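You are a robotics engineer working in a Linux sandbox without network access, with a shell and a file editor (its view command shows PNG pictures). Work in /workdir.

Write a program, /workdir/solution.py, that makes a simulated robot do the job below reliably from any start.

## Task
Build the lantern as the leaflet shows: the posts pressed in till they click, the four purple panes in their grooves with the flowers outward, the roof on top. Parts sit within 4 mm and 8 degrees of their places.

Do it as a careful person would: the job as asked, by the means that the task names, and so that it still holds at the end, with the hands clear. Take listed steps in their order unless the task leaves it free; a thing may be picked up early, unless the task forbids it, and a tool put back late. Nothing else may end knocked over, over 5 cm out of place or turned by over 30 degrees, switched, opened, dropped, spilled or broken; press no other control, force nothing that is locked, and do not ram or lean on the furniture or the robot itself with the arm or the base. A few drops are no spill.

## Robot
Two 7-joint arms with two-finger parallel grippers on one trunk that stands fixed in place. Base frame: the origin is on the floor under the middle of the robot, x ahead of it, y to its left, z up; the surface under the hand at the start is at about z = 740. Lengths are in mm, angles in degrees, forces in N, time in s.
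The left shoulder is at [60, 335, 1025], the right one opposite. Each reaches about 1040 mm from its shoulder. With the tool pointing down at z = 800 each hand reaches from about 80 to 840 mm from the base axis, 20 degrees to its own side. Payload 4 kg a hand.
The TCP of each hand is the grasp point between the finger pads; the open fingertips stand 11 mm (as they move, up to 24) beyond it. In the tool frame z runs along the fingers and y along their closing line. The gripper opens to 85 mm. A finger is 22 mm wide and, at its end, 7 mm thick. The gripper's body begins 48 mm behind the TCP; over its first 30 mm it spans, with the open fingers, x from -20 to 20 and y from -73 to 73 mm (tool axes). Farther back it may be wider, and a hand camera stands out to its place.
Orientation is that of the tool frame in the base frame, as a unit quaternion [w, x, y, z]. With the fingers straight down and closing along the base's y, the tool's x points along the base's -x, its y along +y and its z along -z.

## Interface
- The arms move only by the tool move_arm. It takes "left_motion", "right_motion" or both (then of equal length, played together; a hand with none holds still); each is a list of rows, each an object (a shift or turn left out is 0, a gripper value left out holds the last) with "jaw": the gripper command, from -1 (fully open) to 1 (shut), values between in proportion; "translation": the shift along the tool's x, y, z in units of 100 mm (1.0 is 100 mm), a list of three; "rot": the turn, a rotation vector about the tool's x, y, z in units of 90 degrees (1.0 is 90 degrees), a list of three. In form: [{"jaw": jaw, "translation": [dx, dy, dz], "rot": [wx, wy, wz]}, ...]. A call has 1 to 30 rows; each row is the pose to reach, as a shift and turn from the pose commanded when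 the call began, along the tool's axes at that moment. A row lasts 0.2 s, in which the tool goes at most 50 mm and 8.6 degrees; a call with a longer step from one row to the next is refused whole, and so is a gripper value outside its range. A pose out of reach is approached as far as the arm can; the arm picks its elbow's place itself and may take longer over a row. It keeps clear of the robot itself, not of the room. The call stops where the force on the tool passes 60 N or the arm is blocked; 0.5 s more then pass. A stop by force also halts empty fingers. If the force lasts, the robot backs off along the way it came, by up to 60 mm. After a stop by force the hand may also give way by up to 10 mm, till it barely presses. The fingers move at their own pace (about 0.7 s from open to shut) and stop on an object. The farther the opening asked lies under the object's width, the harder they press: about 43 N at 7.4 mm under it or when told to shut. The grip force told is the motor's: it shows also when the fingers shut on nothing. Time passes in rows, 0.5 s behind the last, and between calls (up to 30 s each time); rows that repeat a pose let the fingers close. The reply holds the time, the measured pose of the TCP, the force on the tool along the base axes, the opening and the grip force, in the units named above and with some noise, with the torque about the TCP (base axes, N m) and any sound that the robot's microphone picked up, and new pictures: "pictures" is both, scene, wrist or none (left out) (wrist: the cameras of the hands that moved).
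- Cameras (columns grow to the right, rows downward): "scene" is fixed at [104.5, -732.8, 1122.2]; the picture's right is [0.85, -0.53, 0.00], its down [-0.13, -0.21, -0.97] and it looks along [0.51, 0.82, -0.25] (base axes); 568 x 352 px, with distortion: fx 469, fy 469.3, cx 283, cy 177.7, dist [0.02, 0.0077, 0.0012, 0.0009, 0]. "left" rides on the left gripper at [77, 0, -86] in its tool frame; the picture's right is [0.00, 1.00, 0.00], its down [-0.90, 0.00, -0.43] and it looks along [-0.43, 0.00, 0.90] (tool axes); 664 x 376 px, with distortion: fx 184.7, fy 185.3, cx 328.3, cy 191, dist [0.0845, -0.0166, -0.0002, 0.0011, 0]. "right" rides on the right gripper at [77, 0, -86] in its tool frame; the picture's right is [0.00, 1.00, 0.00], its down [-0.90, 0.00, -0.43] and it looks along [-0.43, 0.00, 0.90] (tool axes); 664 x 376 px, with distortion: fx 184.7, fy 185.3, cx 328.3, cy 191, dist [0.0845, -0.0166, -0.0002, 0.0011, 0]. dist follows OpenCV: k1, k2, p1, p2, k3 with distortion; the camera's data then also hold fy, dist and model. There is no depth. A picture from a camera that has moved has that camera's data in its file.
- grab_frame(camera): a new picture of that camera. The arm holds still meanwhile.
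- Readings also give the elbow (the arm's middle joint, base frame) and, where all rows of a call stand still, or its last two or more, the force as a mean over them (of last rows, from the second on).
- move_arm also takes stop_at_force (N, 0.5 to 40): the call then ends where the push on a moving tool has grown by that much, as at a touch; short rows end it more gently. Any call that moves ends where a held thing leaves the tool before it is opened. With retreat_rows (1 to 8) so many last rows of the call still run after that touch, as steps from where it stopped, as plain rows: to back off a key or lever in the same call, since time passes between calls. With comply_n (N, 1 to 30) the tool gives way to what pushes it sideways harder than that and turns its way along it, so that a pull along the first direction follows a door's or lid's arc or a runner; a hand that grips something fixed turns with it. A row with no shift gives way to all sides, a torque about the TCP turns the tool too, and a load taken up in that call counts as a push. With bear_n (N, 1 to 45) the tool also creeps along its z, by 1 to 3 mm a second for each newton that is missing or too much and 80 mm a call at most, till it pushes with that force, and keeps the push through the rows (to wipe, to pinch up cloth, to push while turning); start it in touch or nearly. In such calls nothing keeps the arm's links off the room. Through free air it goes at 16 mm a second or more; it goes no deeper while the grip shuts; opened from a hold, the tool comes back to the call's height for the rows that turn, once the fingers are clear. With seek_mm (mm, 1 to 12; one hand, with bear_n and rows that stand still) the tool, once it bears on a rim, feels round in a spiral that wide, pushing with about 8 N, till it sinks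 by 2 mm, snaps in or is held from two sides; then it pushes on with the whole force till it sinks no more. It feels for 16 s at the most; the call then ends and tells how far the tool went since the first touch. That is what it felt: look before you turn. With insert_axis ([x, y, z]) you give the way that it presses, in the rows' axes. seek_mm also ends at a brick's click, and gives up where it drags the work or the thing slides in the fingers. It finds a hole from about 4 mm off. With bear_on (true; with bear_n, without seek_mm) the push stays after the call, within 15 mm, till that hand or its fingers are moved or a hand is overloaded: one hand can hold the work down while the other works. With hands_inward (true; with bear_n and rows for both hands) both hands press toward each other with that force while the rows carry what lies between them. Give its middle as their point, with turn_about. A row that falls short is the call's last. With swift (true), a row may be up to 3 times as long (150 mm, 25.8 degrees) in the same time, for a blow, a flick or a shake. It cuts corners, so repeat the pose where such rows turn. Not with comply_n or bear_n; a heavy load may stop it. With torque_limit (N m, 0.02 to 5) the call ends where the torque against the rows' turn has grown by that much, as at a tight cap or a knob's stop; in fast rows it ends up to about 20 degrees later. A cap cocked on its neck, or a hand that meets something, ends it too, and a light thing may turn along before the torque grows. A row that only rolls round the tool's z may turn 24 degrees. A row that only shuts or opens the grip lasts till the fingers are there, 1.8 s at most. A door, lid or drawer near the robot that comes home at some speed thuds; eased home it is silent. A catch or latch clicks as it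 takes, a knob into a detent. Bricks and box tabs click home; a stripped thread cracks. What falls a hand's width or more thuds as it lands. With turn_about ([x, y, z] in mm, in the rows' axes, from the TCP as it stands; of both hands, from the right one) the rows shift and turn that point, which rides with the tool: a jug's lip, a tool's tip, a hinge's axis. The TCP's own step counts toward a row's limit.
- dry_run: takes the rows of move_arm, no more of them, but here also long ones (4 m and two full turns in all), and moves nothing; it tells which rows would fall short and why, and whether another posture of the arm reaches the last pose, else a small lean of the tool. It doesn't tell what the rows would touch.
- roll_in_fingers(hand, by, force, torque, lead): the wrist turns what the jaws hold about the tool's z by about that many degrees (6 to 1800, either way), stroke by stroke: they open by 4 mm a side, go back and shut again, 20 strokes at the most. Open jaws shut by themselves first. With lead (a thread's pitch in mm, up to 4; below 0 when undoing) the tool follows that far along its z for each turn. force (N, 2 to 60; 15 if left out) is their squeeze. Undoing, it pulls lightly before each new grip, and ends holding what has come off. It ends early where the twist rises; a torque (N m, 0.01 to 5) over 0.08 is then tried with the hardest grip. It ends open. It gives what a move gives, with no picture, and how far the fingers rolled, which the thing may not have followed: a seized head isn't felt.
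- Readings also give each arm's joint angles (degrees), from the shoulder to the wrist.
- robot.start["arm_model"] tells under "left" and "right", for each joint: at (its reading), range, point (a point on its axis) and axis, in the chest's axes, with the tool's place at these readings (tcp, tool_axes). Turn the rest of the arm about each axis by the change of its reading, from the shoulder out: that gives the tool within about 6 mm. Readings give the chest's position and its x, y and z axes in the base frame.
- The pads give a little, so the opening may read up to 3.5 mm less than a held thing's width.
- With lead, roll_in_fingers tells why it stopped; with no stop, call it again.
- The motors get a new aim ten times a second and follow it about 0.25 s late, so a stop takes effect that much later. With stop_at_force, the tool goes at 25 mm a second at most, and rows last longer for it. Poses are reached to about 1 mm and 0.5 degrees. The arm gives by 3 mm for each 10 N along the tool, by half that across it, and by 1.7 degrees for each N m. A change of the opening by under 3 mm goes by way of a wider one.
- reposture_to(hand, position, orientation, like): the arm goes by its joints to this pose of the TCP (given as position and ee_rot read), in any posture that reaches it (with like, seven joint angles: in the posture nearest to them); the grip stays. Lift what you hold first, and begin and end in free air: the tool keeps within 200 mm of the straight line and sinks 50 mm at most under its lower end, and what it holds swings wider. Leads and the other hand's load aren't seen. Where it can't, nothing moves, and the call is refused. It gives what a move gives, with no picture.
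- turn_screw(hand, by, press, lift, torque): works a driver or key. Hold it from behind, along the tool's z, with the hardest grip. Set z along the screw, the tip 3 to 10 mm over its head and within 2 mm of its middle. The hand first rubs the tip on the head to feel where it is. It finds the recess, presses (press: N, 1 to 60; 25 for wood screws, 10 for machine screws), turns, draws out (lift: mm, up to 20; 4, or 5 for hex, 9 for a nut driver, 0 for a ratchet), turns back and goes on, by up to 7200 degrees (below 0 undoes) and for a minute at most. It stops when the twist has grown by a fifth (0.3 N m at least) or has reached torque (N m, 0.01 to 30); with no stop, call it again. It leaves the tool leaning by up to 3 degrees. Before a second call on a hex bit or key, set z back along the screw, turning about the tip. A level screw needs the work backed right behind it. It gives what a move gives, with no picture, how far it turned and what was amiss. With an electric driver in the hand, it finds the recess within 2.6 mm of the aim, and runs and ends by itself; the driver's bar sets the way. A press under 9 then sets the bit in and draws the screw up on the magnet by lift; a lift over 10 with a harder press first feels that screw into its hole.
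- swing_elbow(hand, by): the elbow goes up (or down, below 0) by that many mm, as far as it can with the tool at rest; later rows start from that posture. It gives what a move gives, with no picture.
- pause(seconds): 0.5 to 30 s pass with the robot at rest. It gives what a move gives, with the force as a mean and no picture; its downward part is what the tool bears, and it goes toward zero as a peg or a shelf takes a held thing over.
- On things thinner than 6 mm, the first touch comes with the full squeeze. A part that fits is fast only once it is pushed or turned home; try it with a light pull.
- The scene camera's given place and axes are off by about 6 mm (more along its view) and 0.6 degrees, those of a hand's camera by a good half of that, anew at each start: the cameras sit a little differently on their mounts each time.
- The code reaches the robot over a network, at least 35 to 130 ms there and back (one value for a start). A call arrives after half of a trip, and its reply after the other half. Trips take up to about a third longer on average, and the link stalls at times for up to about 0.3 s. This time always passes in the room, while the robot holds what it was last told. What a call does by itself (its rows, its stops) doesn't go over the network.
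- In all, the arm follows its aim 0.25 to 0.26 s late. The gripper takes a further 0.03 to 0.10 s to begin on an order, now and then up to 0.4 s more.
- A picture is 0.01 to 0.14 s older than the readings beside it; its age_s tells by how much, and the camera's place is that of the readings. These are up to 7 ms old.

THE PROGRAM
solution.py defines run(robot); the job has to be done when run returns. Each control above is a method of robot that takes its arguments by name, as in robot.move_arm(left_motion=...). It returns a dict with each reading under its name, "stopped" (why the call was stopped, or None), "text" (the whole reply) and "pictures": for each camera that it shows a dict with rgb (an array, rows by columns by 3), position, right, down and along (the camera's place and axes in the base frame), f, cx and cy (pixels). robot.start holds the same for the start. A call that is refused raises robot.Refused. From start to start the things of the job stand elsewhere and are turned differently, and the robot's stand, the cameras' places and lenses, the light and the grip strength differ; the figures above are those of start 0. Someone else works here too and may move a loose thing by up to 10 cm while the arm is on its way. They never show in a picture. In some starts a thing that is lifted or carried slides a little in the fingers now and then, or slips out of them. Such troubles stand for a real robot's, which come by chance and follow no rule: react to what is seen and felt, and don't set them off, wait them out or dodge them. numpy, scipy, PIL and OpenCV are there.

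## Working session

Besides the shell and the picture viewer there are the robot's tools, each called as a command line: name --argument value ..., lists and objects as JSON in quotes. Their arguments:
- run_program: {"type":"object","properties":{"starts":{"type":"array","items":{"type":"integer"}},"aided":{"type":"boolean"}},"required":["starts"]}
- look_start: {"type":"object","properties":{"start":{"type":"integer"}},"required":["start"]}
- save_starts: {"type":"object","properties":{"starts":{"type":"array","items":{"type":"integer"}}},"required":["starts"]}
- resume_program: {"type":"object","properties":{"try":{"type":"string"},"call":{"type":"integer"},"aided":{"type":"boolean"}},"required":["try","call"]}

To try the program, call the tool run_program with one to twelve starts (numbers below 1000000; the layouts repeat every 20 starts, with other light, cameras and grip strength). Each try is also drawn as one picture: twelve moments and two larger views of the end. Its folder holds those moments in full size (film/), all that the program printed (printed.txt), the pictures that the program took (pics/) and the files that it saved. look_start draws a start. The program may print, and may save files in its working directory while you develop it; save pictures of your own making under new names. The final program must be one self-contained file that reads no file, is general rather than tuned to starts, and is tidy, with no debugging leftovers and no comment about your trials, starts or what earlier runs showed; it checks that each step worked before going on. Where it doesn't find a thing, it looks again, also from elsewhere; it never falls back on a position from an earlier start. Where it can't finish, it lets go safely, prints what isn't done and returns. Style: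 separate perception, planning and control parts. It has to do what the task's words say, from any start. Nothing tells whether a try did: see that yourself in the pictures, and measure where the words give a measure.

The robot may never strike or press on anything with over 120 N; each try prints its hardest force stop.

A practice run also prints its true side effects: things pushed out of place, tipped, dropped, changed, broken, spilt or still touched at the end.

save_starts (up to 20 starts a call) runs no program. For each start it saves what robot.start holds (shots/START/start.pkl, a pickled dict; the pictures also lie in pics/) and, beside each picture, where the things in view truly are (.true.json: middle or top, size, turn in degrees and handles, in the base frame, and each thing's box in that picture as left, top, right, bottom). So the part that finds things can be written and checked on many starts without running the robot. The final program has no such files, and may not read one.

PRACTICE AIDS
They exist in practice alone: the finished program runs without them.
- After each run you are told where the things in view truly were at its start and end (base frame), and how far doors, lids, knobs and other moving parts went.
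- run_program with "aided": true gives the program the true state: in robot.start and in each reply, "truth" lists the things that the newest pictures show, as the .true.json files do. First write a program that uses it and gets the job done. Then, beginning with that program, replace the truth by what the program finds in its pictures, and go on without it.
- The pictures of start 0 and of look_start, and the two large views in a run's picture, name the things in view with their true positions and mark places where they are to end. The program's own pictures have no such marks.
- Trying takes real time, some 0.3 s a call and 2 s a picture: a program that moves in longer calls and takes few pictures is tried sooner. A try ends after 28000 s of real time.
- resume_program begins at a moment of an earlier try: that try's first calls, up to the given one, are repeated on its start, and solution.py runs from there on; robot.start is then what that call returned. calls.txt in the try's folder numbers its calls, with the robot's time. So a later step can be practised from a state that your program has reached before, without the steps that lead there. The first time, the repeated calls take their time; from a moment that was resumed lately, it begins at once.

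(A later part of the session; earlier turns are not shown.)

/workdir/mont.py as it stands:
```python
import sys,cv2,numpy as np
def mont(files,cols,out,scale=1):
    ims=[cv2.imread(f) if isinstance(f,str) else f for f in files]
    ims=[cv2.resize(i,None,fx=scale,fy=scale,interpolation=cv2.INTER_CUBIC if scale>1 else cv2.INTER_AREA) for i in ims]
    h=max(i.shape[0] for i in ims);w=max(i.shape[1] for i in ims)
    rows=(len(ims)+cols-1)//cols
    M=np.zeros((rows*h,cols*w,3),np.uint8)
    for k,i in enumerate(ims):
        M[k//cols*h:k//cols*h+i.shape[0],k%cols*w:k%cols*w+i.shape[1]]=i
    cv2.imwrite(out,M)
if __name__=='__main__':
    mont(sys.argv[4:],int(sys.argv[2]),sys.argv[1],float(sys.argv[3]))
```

View /workdir/v/a.png

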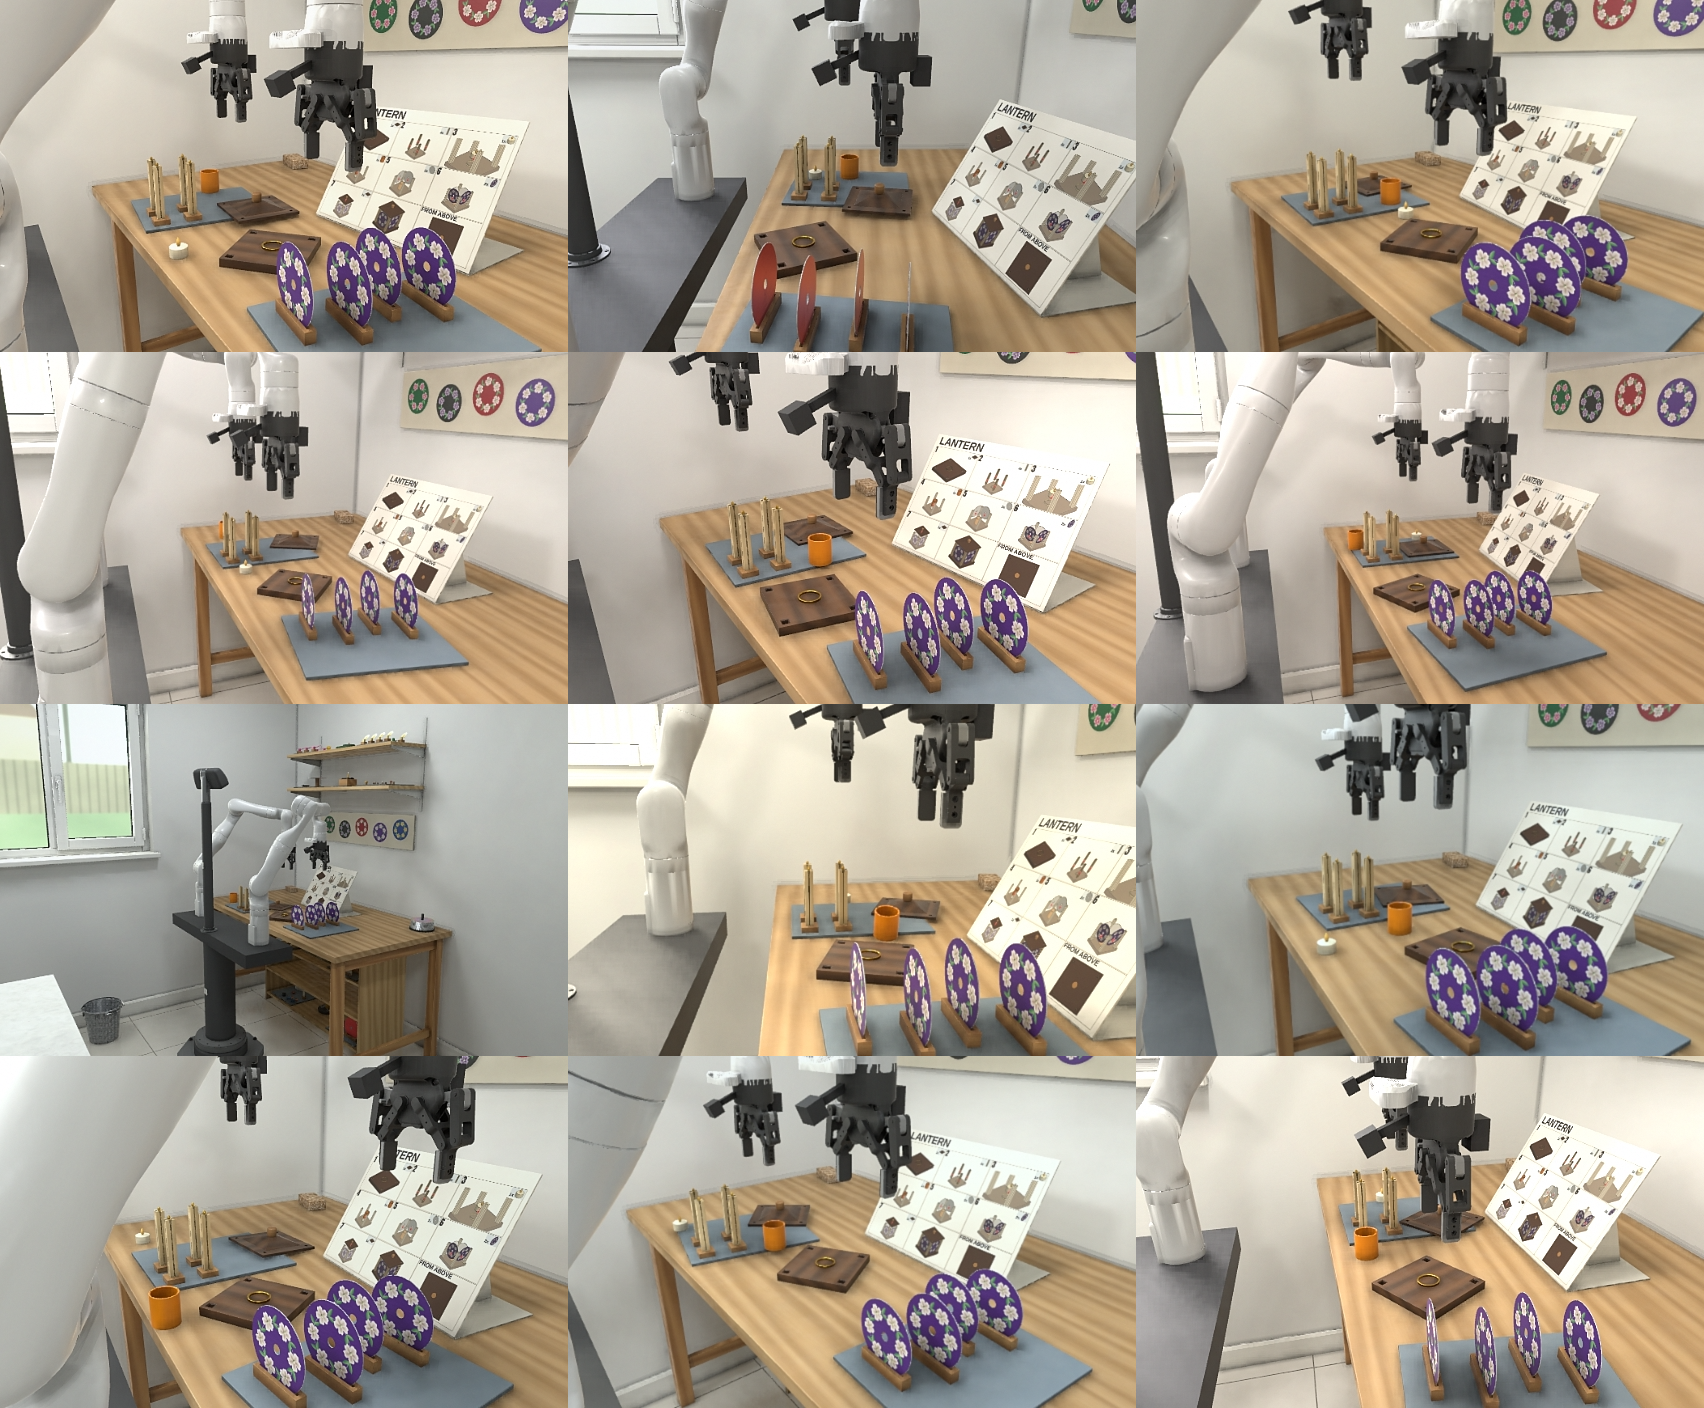

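```bash
cd /workdir; mkdir -p dev; cat > dev/lib0.py <<'E'
import numpy as np, cv2, pickle
from scipy.spatial.transform import Rotation as Rot
def q2R(q): return Rot.from_quat([q[1],q[2],q[3],q[0]]).as_matrix()
def Rz(d): return Rot.from_euler('z',d,degrees=True).as_matrix()
def Ry(d): return Rot.from_euler('y',d,degrees=True).as_matrix()
def Rx(d): return Rot.from_euler('x',d,degrees=True).as_matrix()
DOWN=np.diag([-1.,1,-1])
CAM=np.array([77.,0,-86])
class Arm:
    def __init__(s,robot,side):
        s.r=robot;s.side=side;s.last=robot.start
        s.p=np.array(robot.start[side+'_position'],float);s.R=q2R(robot.start[side+'_ee_rot'])
    def go(s,p,R=None,jaw=None,step=45,turn=8,hold=0,**kw):
        p=np.array(p,float);R=s.R if R is None else R
        rv=Rot.from_matrix(s.R.T@R).as_rotvec()
        n=max(1,int(np.ceil(max(np.linalg.norm(p-s.p)/step,np.degrees(np.linalg.norm(rv))/turn))))
        poses=[(s.p+(p-s.p)*k/n,s.R@Rot.from_rotvec(rv*k/n).as_matrix()) for k in range(1,n+1)]
        poses+=[poses[-1]]*hold
        while poses:
            ch,poses=poses[:30],poses[30:]
            rows=[]
            for pp,RR in ch:
                row={'translation':(s.R.T@(pp-s.p)/100).tolist(),'rot':(Rot.from_matrix(s.R.T@RR).as_rotvec()/(np.pi/2)).tolist()}
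                if jaw is not None: row['jaw']=jaw
                rows.append(row)
            o=s.r.move_arm(**{s.side+'_motion':rows},**kw)
            s.last=o
            s.p,s.R=ch[-1]
            if o['stopped']:
                print('STOP',o['stopped']); s.sync(); break
        return o
    def sync(s):
        s.p=np.array(s.last[s.side+'_position'],float);s.R=q2R(s.last[s.side+'_ee_rot'])
    def pic(s):
        return s.r.grab_frame(camera=s.side)
    def cam_at(s,c,R,**kw):
        return s.go(np.array(c)-R@CAM,R,**kw)
    def show(s,tag=''):
        o=s.last;k=s.side
        print(tag,'t',o['time'],'cmd',s.p.round(1),'pos',o[k+'_position'],'F',o[k+'_force'],'T',o[k+'_torque'],'w',o[k+'_width'],o[k+'_gripper_force'],'J',o[k+'_joint angles'],'stop',o['stopped'])
E
cat dev/lib0.py > solution.py; cat >> solution.py <<'E'
def run(robot):
    L=Arm(robot,'left');R=Arm(robot,'right')
    T={t['name']:t for t in robot.start['truth']} if isinstance(robot.start['truth'],list) else None
    print(robot.start['truth'])
    L.go([400,330,1100])
    Rl=Rz(5)@Ry(-38)@DOWN
    c=np.array([850,-34,880.])
    n=Rl@np.array([-.43,0,.9])
    o=R.cam_at(c-n*230,Rl,pictures='wrist');print(o['text'])
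    u=Rz(5)@np.array([0,1,0.]); up=np.cross(n,u)
    for a,b in [(-110,60),(0,60),(110,60),(110,-40),(0,-40),(-110,-40)]:
        o=R.cam_at(c-n*165+u*a+up*b,Rl,pictures='wrist');R.show()
    R.go([500,-100,1000],DOWN)
    o=R.cam_at([490,14,900],DOWN,pictures='wrist');R.show()
    o=R.cam_at([490,14,880],Rz(41)@DOWN,pictures='wrist');R.show()
    R.go([450,-200,1000],DOWN)
    o=R.cam_at([400,-250,990],DOWN,pictures='wrist');R.show()
    o=L.cam_at([370,330,1020],DOWN,pictures='wrist');L.show()
    o=L.cam_at([570,280,950],DOWN,pictures='wrist');L.show()
    print(o.keys())
E
```

```text
(no output)
```

run_program --starts '[0]' --aided true

```text
start 0: the program ran to its end; ended at 28 s after 15 calls; force stops 0; side effects: none; picture: runs/003_start0/film.png
truly, at the start (base frame, mm): lantern base middle [542.0, 14.0, 751.0], turned -49.0 degrees; battery candle middle [382.0, 110.0, 760.0], turned -68.0 degrees; amber shade middle [611.0, 491.0, 778.0], turned 146.0 degrees; purple pane middle [434.0, -230.0, 812.0], turned -98.0 degrees; purple pane middle [500.0, -269.0, 812.0], turned -98.0 degrees; purple pane middle [573.0, -249.0, 812.0], turned -98.0 degrees; purple pane middle [638.0, -288.0, 812.0], turned -98.0 degrees; lantern roof middle [643.0, 267.0, 771.0], turned -5.0 degrees; grooved post middle [414.0, 372.0, 821.0], turned -97.0 degrees; grooved post middle [405.0, 297.0, 821.0], turned -97.0 degrees; grooved post middle [489.0, 363.0, 821.0], turned -97.0 degrees; grooved post middle [480.0, 288.0, 821.0], turned -97.0 degrees; pane board middle [542.0, -297.0, 754.0], turned -98.0 degrees; post board middle [536.0, 377.0, 750.0], turned -97.0 degrees; lantern leaflet middle [870.0, -34.0, 873.0], turned -85.0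 degrees
truly, at the end (base frame, mm): lantern base middle [542.0, 14.0, 751.0], turned -49.0 degrees; battery candle middle [382.0, 110.0, 760.0], turned -68.0 degrees; amber shade middle [611.0, 491.0, 778.0], turned 146.0 degrees; purple pane middle [434.0, -230.0, 812.0], turned -98.0 degrees; purple pane middle [500.0, -269.0, 812.0], turned -98.0 degrees; purple pane middle [573.0, -249.0, 812.0], turned -98.0 degrees; purple pane middle [638.0, -288.0, 812.0], turned -98.0 degrees; lantern roof middle [643.0, 267.0, 771.0], turned -5.0 degrees; grooved post middle [414.0, 372.0, 821.0], turned -97.0 degrees; grooved post middle [405.0, 297.0, 821.0], turned -97.0 degrees; grooved post middle [489.0, 363.0, 821.0], turned -97.0 degrees; grooved post middle [480.0, 288.0, 821.0], turned -97.0 degrees; pane board middle [542.0, -297.0, 754.0], turned -98.0 degrees; post board middle [536.0, 377.0, 750.0], turned -97.0 degrees; lantern leaflet middle [870.0, -34.0, 873.0], turned -85.0 degrees
gles: [8.4, 49.9, -42.6, 69.0, 67.4, 49.8, 117.7]
right_elbow: [378.3, -286.6, 1299.1]
right joints allow a turn about the tool's z of: [360.0, -60.0]
chest position: [0.1, 0.2, 1024.8]
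chest axes: [[1.0, 0.0001, 0.0], [-0.0001, 1.0, 0.0], [0.0, 0.0, 1.0]]
 t 5.8 cmd [ 852.6 -144.2  986.6] pos [848.7, -144.2, 987.3] F [-0.5, -0.5, 0.7] T [0.02, -0.01, 0.0] w 85.3 0.0 J [-1.1, 56.0, -47.1, 53.0, 60.8, 51.8, 140.6] stop None
 t 7.0 cmd [843.  -34.6 986.6] pos [844.3, -37.2, 987.3] F [0.7, -0.7, 0.0] T [0.02, 0.06, 0.04] w 85.3 0.0 J [12.9, 60.2, -43.4, 40.5, 61.1, 58.1, 137.8] stop None
 t 9.2 cmd [833.4  75.  986.6] pos [836.5, 73.8, 986.7] F [0.3, 0.5, -0.3] T [-0.02, -0.02, 0.0] w 85.3 0.0 J [31.4, 72.0, -43.0, 7.3, 61.7, 70.2, 147.0] stop None
 t 11.4 cmd [789.1  71.1 897.3] pos [790.2, 70.1, 895.2] F [-0.5, -0.6, 0.9] T [-0.02, 0.02, 0.03] w 85.3 0.1 J [23.0, 64.9, -38.8, 47.0, 69.1, 53.7, 119.2] stop None
 t 12.8 cmd [798.7 -38.5 897.3] pos [799.8, -40.3, 897.2] F [0.8, -0.3, 1.5] T [0.02, 0.02, 0.05] w 85.3 0.0 J [10.3, 58.0, -37.9, 63.3, 69.6, 44.4, 118.0] stop None
 t 14.2 cmd [ 808.3 -148.1  897.3] pos [806.8, -148.6, 896.9] F [0.0, -0.6, -0.2] T [0.02, 0.02, 0.04] w 85.3 0.1 J [-2.6, 54.8, -40.0, 72.4, 70.6, 37.9, 121.9] stop None
 t 19.1 cmd [567.  14. 814.] pos [570.2, 13.7, 814.8] F [0.2, 0.0, -0.4] T [0.0, 0.0, 0.0] w 85.3 0.1 J [14.5, 62.4, -47.6, 63.6, 43.8, 70.7, 120.9] stop None
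 t 21.1 cmd [548.1  64.5 794. ] pos [548.2, 63.3, 796.1] F [-0.2, -0.8, 0.1] T [0.04, -0.05, 0.01] w 85.3 0.1 J [18.8, 67.3, -53.1, 60.4, 50.1, 73.3, 155.6] stop None
 t 24.6 cmd [ 477. -250.  904.] pos [475.9, -250.0, 901.0] F [0.5, 0.9, 1.5] T [0.03, -0.03, 0.0] w 85.3 0.0 J [-26.2, 38.0, -57.7, 102.0, 36.3, 61.0, 135.3] stop None
 t 26.0 cmd [447. 330. 934.] pos [447.3, 330.1, 932.3] F [-0.4, -0.5, 0.2] T [0.04, 0.0, -0.02] w 85.2 0.1 J [-29.5, 23.4, -39.6, 106.1, 17.5, 57.0, 162.5] stop None
 t 27.7 cmd [647. 280. 864.] pos [648.3, 277.7, 864.0] F [0.6, -0.5, -0.2] T [0.04, 0.01, -0.01] w 85.2 0.0 J [-10.2, 51.6, -32.4, 67.7, 26.8, 68.1, 157.8] stop None
dict_keys(['stopped', 'text', 'time', 'left_position', 'left_ee_rot', 'left_force', 'left_torque', 'left_width', 'left_gripper_force', 'left_joint angles', 'left_elbow', 'right_position', 'right_ee_rot', 'right_force', 'right_torque', 'right_width', 'right_gripper_force', 'right_joint angles', 'right_elbow', "left joints allow a turn about the tool's z of", 'chest position', 'chest axes', 'truth', 'pictures'])
```

```bash
cd /workdir; ls runs/003_start0 runs/003_start0/pics; cat runs/003_start0/calls.txt | cut -c1-200; head -c 6000 runs/003_start0/printed.txt | tail -c 2500
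```

```text
runs/003_start0:
calls.txt
film
film.png
pics
printed.txt
solution.py

runs/003_start0/pics:
000_left.json
000_left.png
000_right.json
000_right.png
000_scene.json
000_scene.png
002_right.json
002_right.png
003_right.json
003_right.png
005_right.json
005_right.png
006_right.json
006_right.png
007_right.json
007_right.png
009_right.json
009_right.png
010_right.json
010_right.png
013_right.json
013_right.png
014_right.json
014_right.png
017_right.json
017_right.png
018_left.json
018_left.png
019_left.json
019_left.png
1 1.9 s move_arm
2 4.2 s move_arm
3 5.8 s move_arm
4 7.0 s move_arm
5 9.2 s move_arm
6 11.4 s move_arm
7 12.8 s move_arm
8 14.2 s move_arm
9 16.6 s move_arm
10 19.1 s move_arm
11 21.1 s move_arm
12 23.4 s move_arm
13 24.6 s move_arm
14 26.0 s move_arm
15 27.7 s move_arm
gles: [8.4, 49.9, -42.6, 69.0, 67.4, 49.8, 117.7]
right_elbow: [378.3, -286.6, 1299.1]
right joints allow a turn about the tool's z of: [360.0, -60.0]
chest position: [0.1, 0.2, 1024.8]
chest axes: [[1.0, 0.0001, 0.0], [-0.0001, 1.0, 0.0], [0.0, 0.0, 1.0]]
 t 5.8 cmd [ 852.6 -144.2  986.6] pos [848.7, -144.2, 987.3] F [-0.5, -0.5, 0.7] T [0.02, -0.01, 0.0] w 85.3 0.0 J [-1.1, 56.0, -47.1, 53.0, 60.8, 51.8, 140.6] stop None
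 t 7.0 cmd [843.  -34.6 986.6] pos [844.3, -37.2, 987.3] F [0.7, -0.7, 0.0] T [0.02, 0.06, 0.04] w 85.3 0.0 J [12.9, 60.2, -43.4, 40.5, 61.1, 58.1, 137.8] stop None
 t 9.2 cmd [833.4  75.  986.6] pos [836.5, 73.8, 986.7] F [0.3, 0.5, -0.3] T [-0.02, -0.02, 0.0] w 85.3 0.0 J [31.4, 72.0, -43.0, 7.3, 61.7, 70.2, 147.0] stop None
 t 11.4 cmd [789.1  71.1 897.3] pos [790.2, 70.1, 895.2] F [-0.5, -0.6, 0.9] T [-0.02, 0.02, 0.03] w 85.3 0.1 J [23.0, 64.9, -38.8, 47.0, 69.1, 53.7, 119.2] stop None
 t 12.8 cmd [798.7 -38.5 897.3] pos [799.8, -40.3, 897.2] F [0.8, -0.3, 1.5] T [0.02, 0.02, 0.05] w 85.3 0.0 J [10.3, 58.0, -37.9, 63.3, 69.6, 44.4, 118.0] stop None
 t 14.2 cmd [ 808.3 -148.1  897.3] pos [806.8, -148.6, 896.9] F [0.0, -0.6, -0.2] T [0.02, 0.02, 0.04] w 85.3 0.1 J [-2.6, 54.8, -40.0, 72.4, 70.6, 37.9, 121.9] stop None
 t 19.1 cmd [567.  14. 814.] pos [570.2, 13.7, 814.8] F [0.2, 0.0, -0.4] T [0.0, 0.0, 0.0] w 85.3 0.1 J [14.5, 62.4, -47.6, 63.6, 43.8, 70.7, 120.9] stop None
 t 21.1 cmd [548.1  64.5 794. ] pos [548.2, 63.3, 796.1] F [-0.2, -0.8, 0.1] T [0.04, -0.05, 0.01] w 85.3 0.1 J [18.8, 67.3, -53.1, 60.4, 50.1, 73.3, 155.6] stop None
 t 24.6 cmd [ 477. -250.  904.] pos [475.9, -250.0, 901.0] F [0.5, 0.9, 1.5] T [0.03, -0.03, 0.0] w 85.3 0.0 J [-26.2, 38.0, -57.7, 102.0, 36.3, 61.0, 135.3] stop None
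 t 26.0 cmd [447. 330. 934.] pos [447.3, 330.1, 932.3] F [-0.4, -0.5, 0.2] T [0.04, 0.0, -0.02] w 85.2 0.1 J [-29.5, 23.4, -39.6, 106.1, 17.5, 57.0, 162.5] stop None
 t 27.7 cmd [647. 280. 864.] pos [648.3, 277.7, 864.0] F [0.6, -0.5, -0.2] T [0.04, 0.01, -0.01] w 85.2 0.0 J [-10.2, 51.6, -32.4, 67.7, 26.8, 68.1, 157.8] stop None
dict_keys(['stopped', 'text', 'time', 'left_position', 'left_ee_rot', 'left_force', 'left_torque', 'left_width', 'left_gripper_force', 'left_joint angles', 'left_elbow', 'right_position', 'right_ee_rot', 'right_force', 'right_torque', 'right_width', 'right_gripper_force', 'right_joint angles', 'right_elbow', "left joints allow a turn about the tool's z of", 'chest position', 'chest axes', 'truth', 'pictures'])
```

View /workdir/runs/003_start0/film.png

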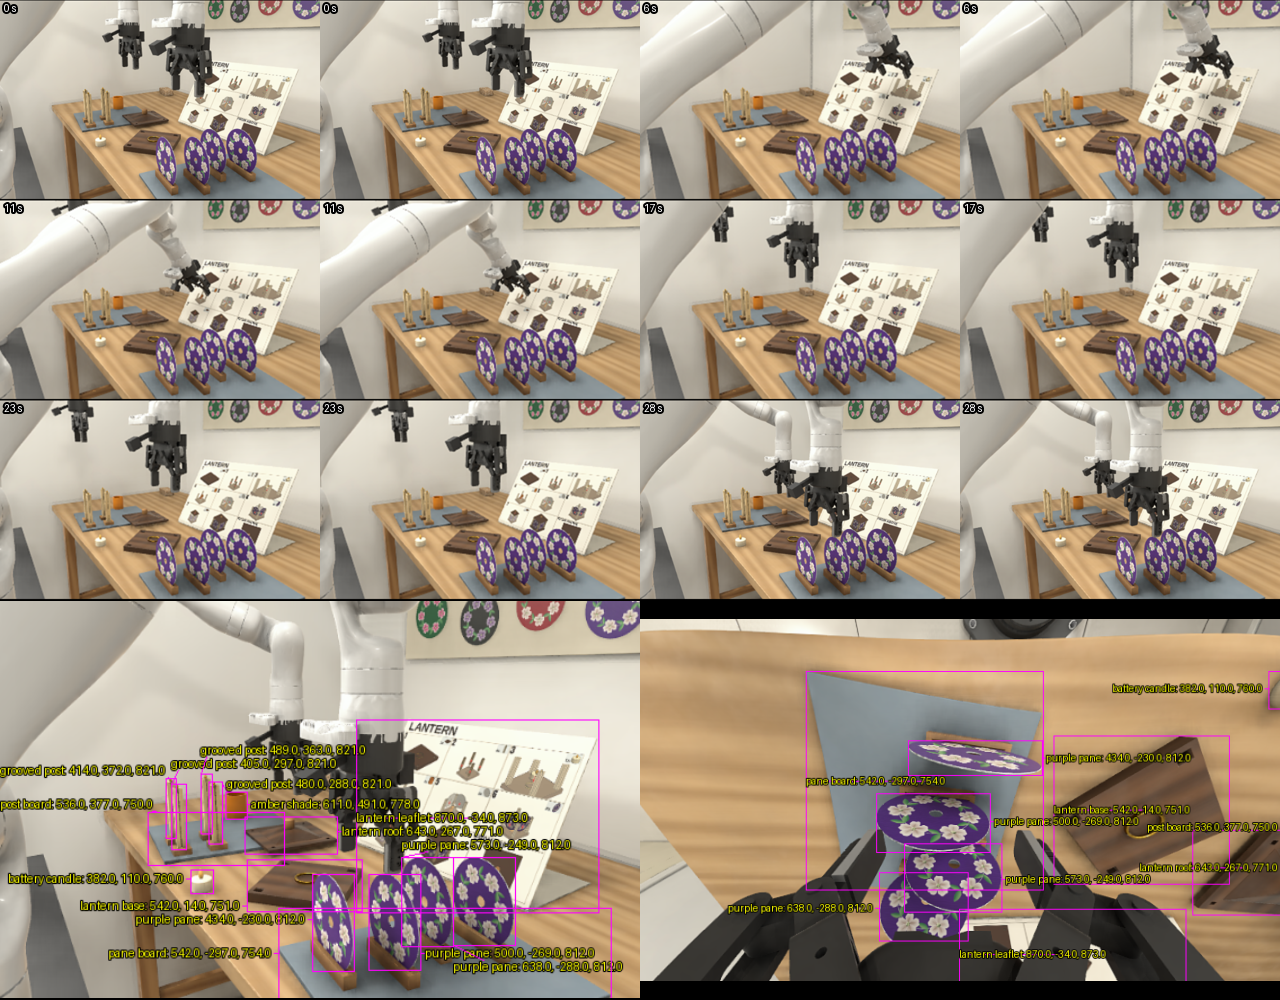

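```bash
cd /workdir; python3 - <<'E'
import cv2
from mont import mont
P='runs/003_start0/pics/'
ims=[cv2.imread(P+f'{n:03d}_right.png')[::-1,::-1][100:,110:560] for n in (6,5,3,7,9,10)]
mont(ims[:3]+ims[3:],2,'v/a.png',2)
E
```

```text
(no output)
```

View /workdir/v/a.png

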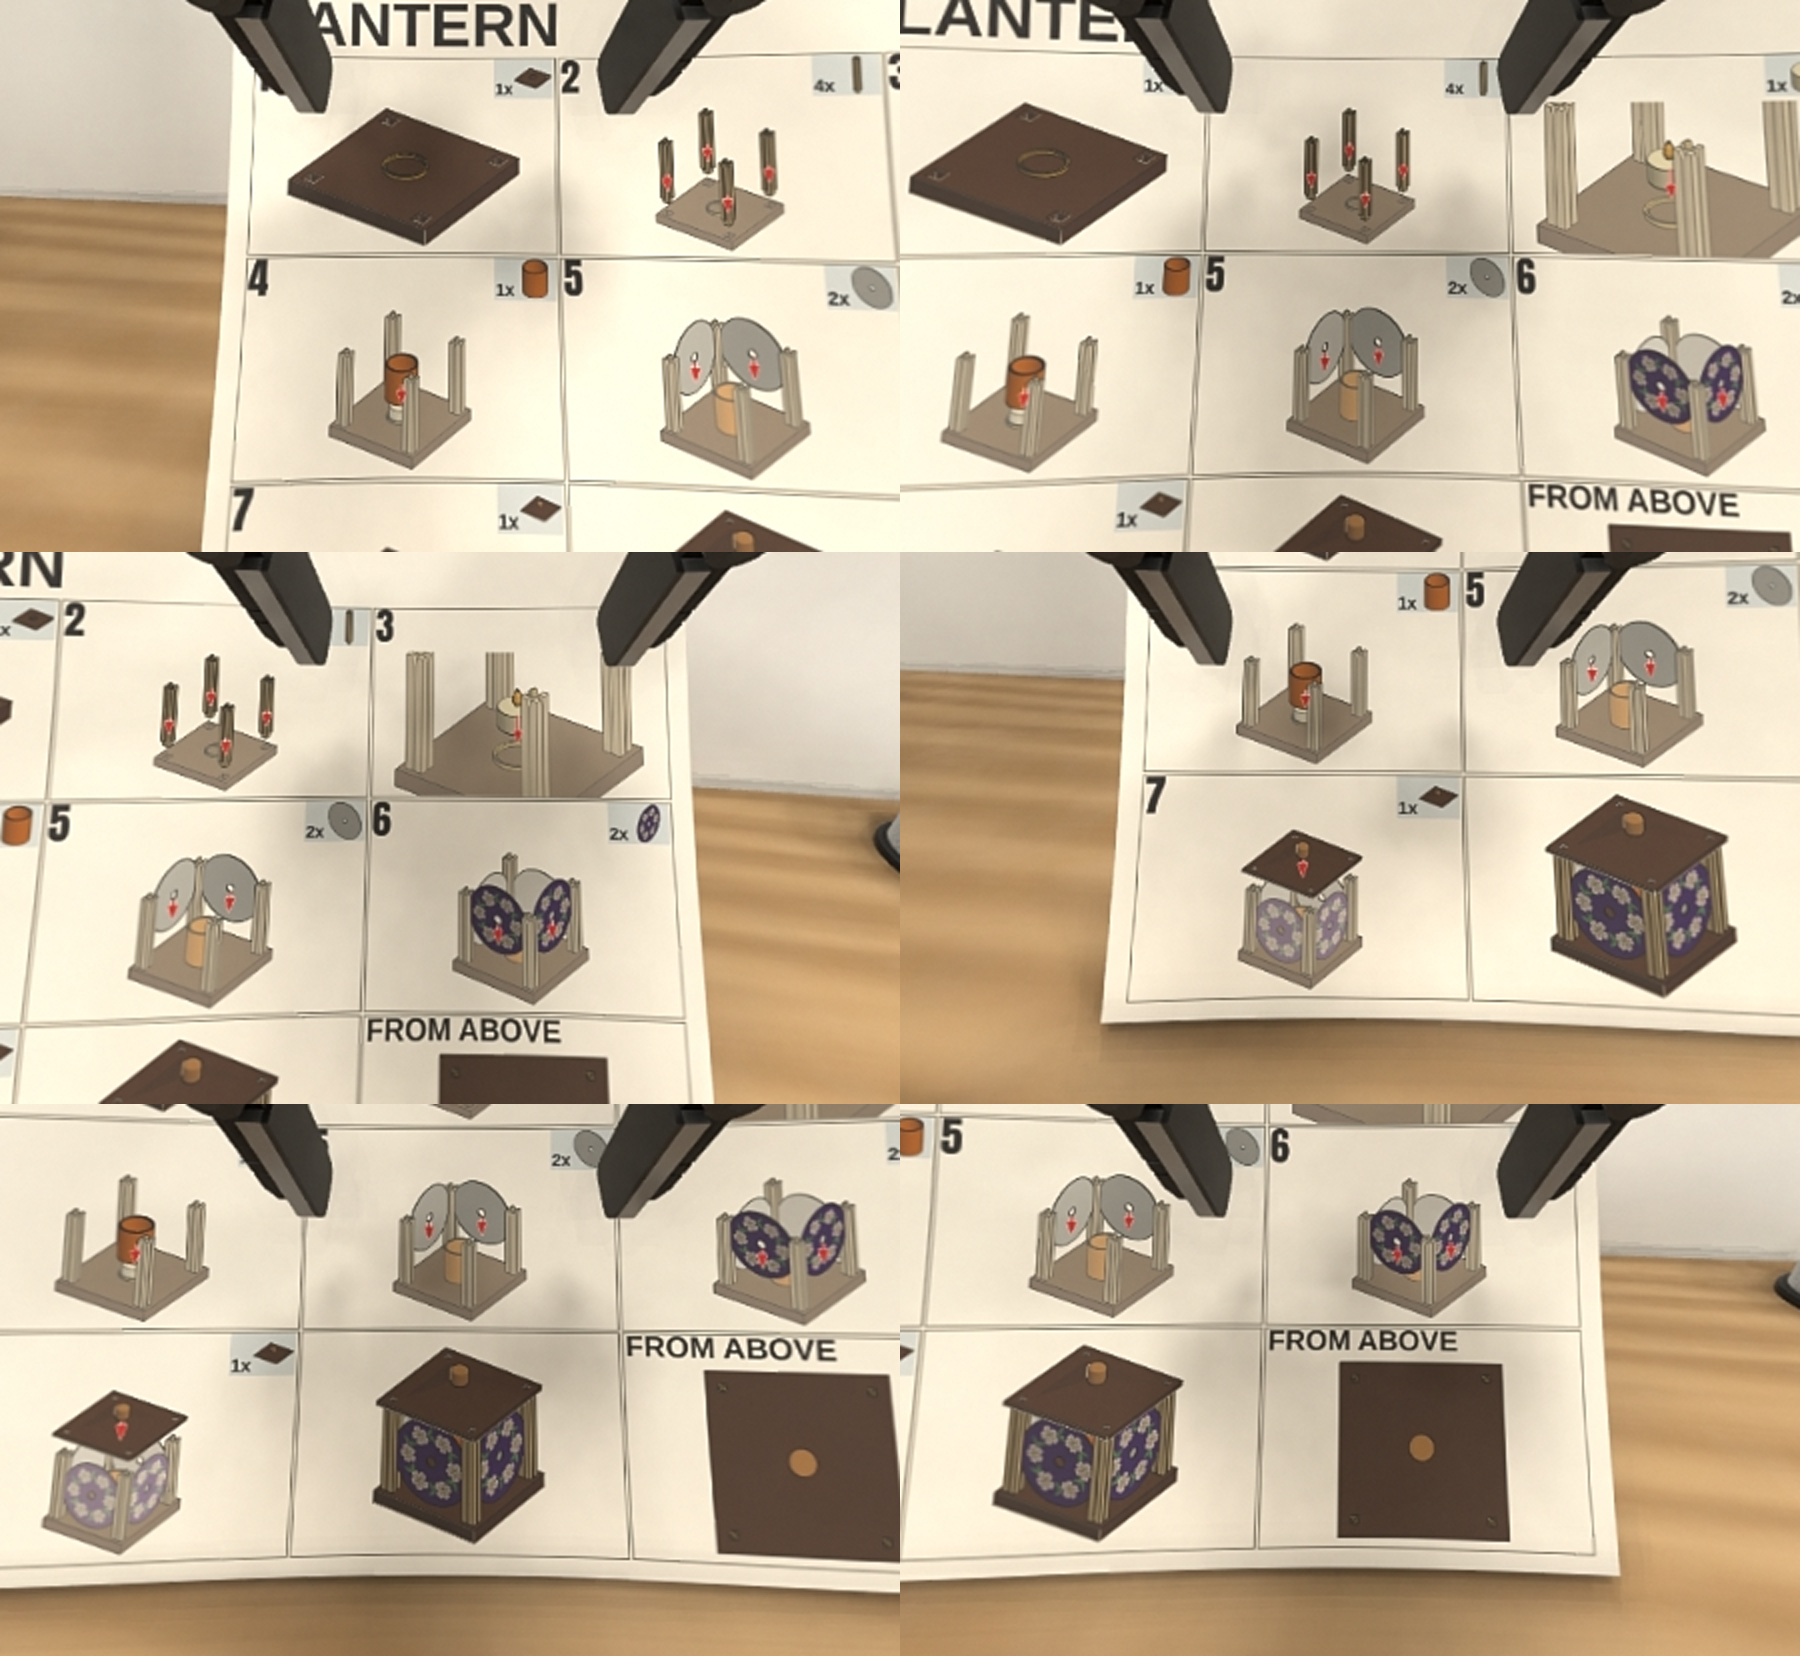

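```bash
cd /workdir; python3 - <<'E'
import cv2
from mont import mont
P='runs/003_start0/pics/'
ims=[cv2.imread(P+f'{n}.png')[:290,110:560] for n in ('013_right','014_right','018_left','019_left')]
mont(ims,2,'v/a.png',2)
E
```

```text
(no output)
```

View /workdir/v/a.png

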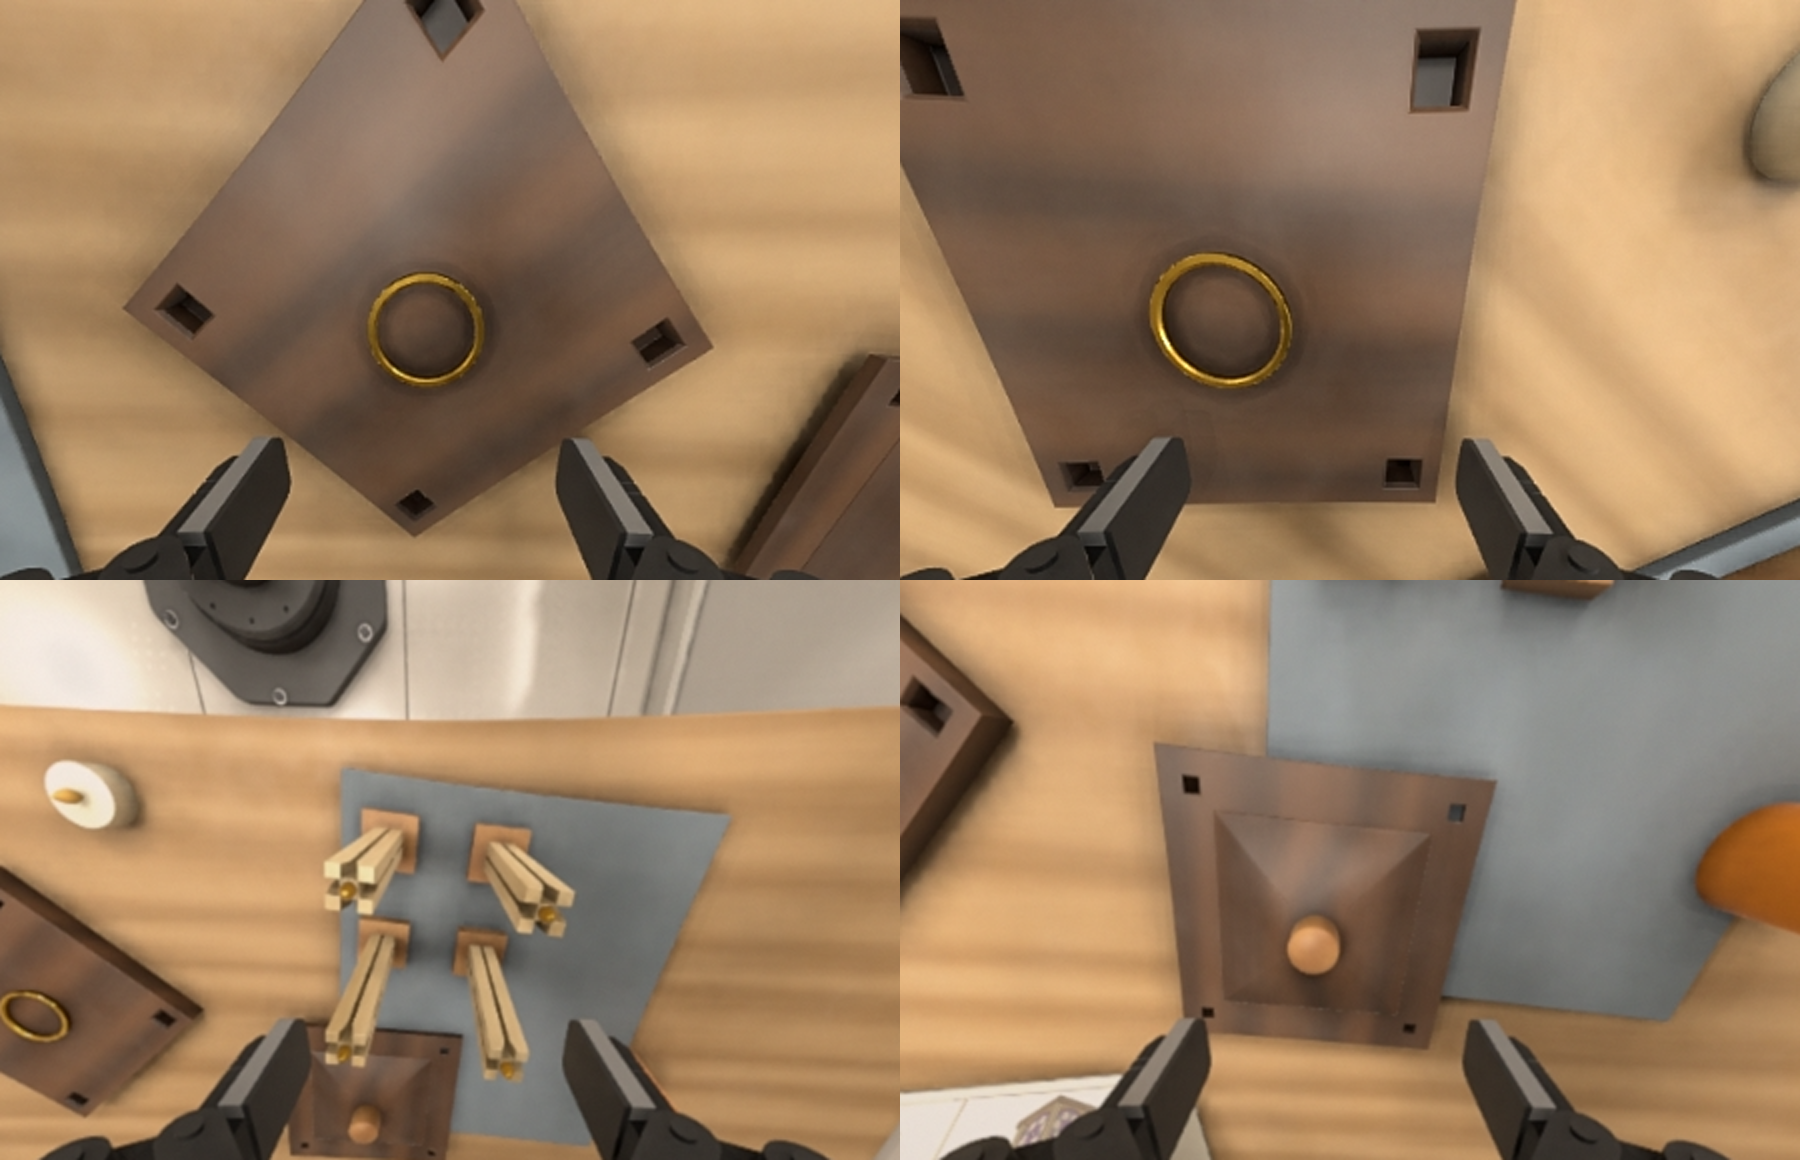

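```bash
cd /workdir; python3 - <<'E'
import json
for i in range(20):
    d={}
    for c in ['scene','left','right']:
        for t in json.load(open(f'shots/{i}/pics/000_{c}.true.json'))['things']:
            d[(t['name'],tuple(t['centre']))]=t
    print(i,[(t['name'],t['tilt'],t['foot_top_z']) for t in d.values() if t['tilt'] not in (0,90) and 'leaf' not in t['name']], set(t['name'] for t in d.values())-{'amber shade','battery candle','grooved post','lantern base','lantern leaflet','lantern roof','pane board','post board','purple pane'})
E
python3 mont.py v/a.png 3 1 $(for i in 0 1 2 3 4 5 6 7 8 9 10 11; do echo shots/$i/pics/000_left.png; done)
cat dev/lib0.py > solution.py; cat >> solution.py <<'E'
LOG=[]
def snap(A,tag):
    o=A.r.grab_frame(camera=A.side)
    LOG.append((tag,A.side,o)); 
    return o
def run(robot):
    L=Arm(robot,'left');R=Arm(robot,'right')
    R.go([450,-300,1050])
    L.go([560,14,1000]);L.show()
    for k in range(4):
        L.last=robot.pause(seconds=0.5);L.show()
    o=snap(L,'x');print(o.keys(),o['text'])
    c=np.array([542,14,758.])
    for yaw,tilt,d in [(0,0,170),(-45,0,140),(-90,0,170),(-135,0,200),(-90,20,140),(0,20,140),(45,0,170),(0,0,250)]:
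        Rr=Rz(yaw)@Ry(tilt)@DOWN
        n=Rr@np.array([-.3,0,.95])
        L.cam_at(c-n*d,Rr,hold=4);L.show();snap(L,'base')
    L.go([450,330,1000],DOWN)
    c=np.array([405,297,885.])
    for yaw,tilt,d,ax in [(-7,0,110,0),(-7,0,110,-.3),(-52,0,115,-.3),(-97,0,115,-.3)]:
        Rr=Rz(yaw)@Ry(tilt)@DOWN
        n=Rr@np.array([ax,0,1])
        L.cam_at(c-n*d,Rr,hold=4);L.show();snap(L,'post')
    L.go([430,150,1000],DOWN)
    c=np.array([382,110,760.])
    for yaw,tilt,d,ax in [(-0,0,125,0),(0,-20,130,-.6)]:
        Rr=Rz(yaw)@Ry(tilt)@DOWN
        n=Rr@np.array([ax,0,1])
        L.cam_at(c-n*d,Rr,hold=4);L.show();snap(L,'candle')
    L.go([430,150,1000],DOWN)
    L.go([620,480,1000],DOWN)
    c=np.array([611,491,808.])
    for yaw,tilt,d,ax in [(-0,0,115,0),(0,0,125,-.6)]:
        Rr=Rz(yaw)@Ry(tilt)@DOWN
        n=Rr@np.array([ax,0,1])
        L.cam_at(c-n*d,Rr,hold=4);L.show();snap(L,'shade')
    L.go([620,400,1000],DOWN)
    c=np.array([643,267,794.])
    for yaw,tilt,d,ax in [(-5,0,125,-.2),(-50,0,130,-.6),(-95,0,130,-.4)]:
        Rr=Rz(yaw)@Ry(tilt)@DOWN
        n=Rr@np.array([ax,0,1])
        L.cam_at(c-n*d,Rr,hold=4);L.show();snap(L,'roof')
    L.go([620,400,1000],DOWN)
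    c=np.array([434,-230,874.])
    for yaw,tilt,d,ax in [(-8,0,125,-.6),(37,0,125,-.6),(82,0,125,-.6),(82,0,110,-0)]:
        Rr=Rz(yaw)@Ry(tilt)@DOWN
        n=Rr@np.array([ax,0,1])
        R.cam_at(c-n*d,Rr,hold=4);R.show();snap(R,'pane')
    pickle.dump(LOG,open('log.pkl','wb'))
E
```

```text
0 [] set()
1 [] set()
2 [] set()
3 [] set()
4 [] set()
5 [] set()
6 [] set()
7 [('amber shade', 12, [739.0, 811.0])] set()
8 [] set()
9 [('lantern roof', 5, [740.0, 801.0])] set()
10 [] set()
11 [] set()
12 [] set()
13 [] set()
14 [] set()
15 [('battery candle', 23, [738.0, 793.0]), ('amber shade', 10, [738.0, 810.0])] set()
16 [('amber shade', 12, [738.0, 812.0]), ('lantern roof', 5, [740.0, 801.0])] set()
17 [] set()
18 [] set()
19 [] set()
```

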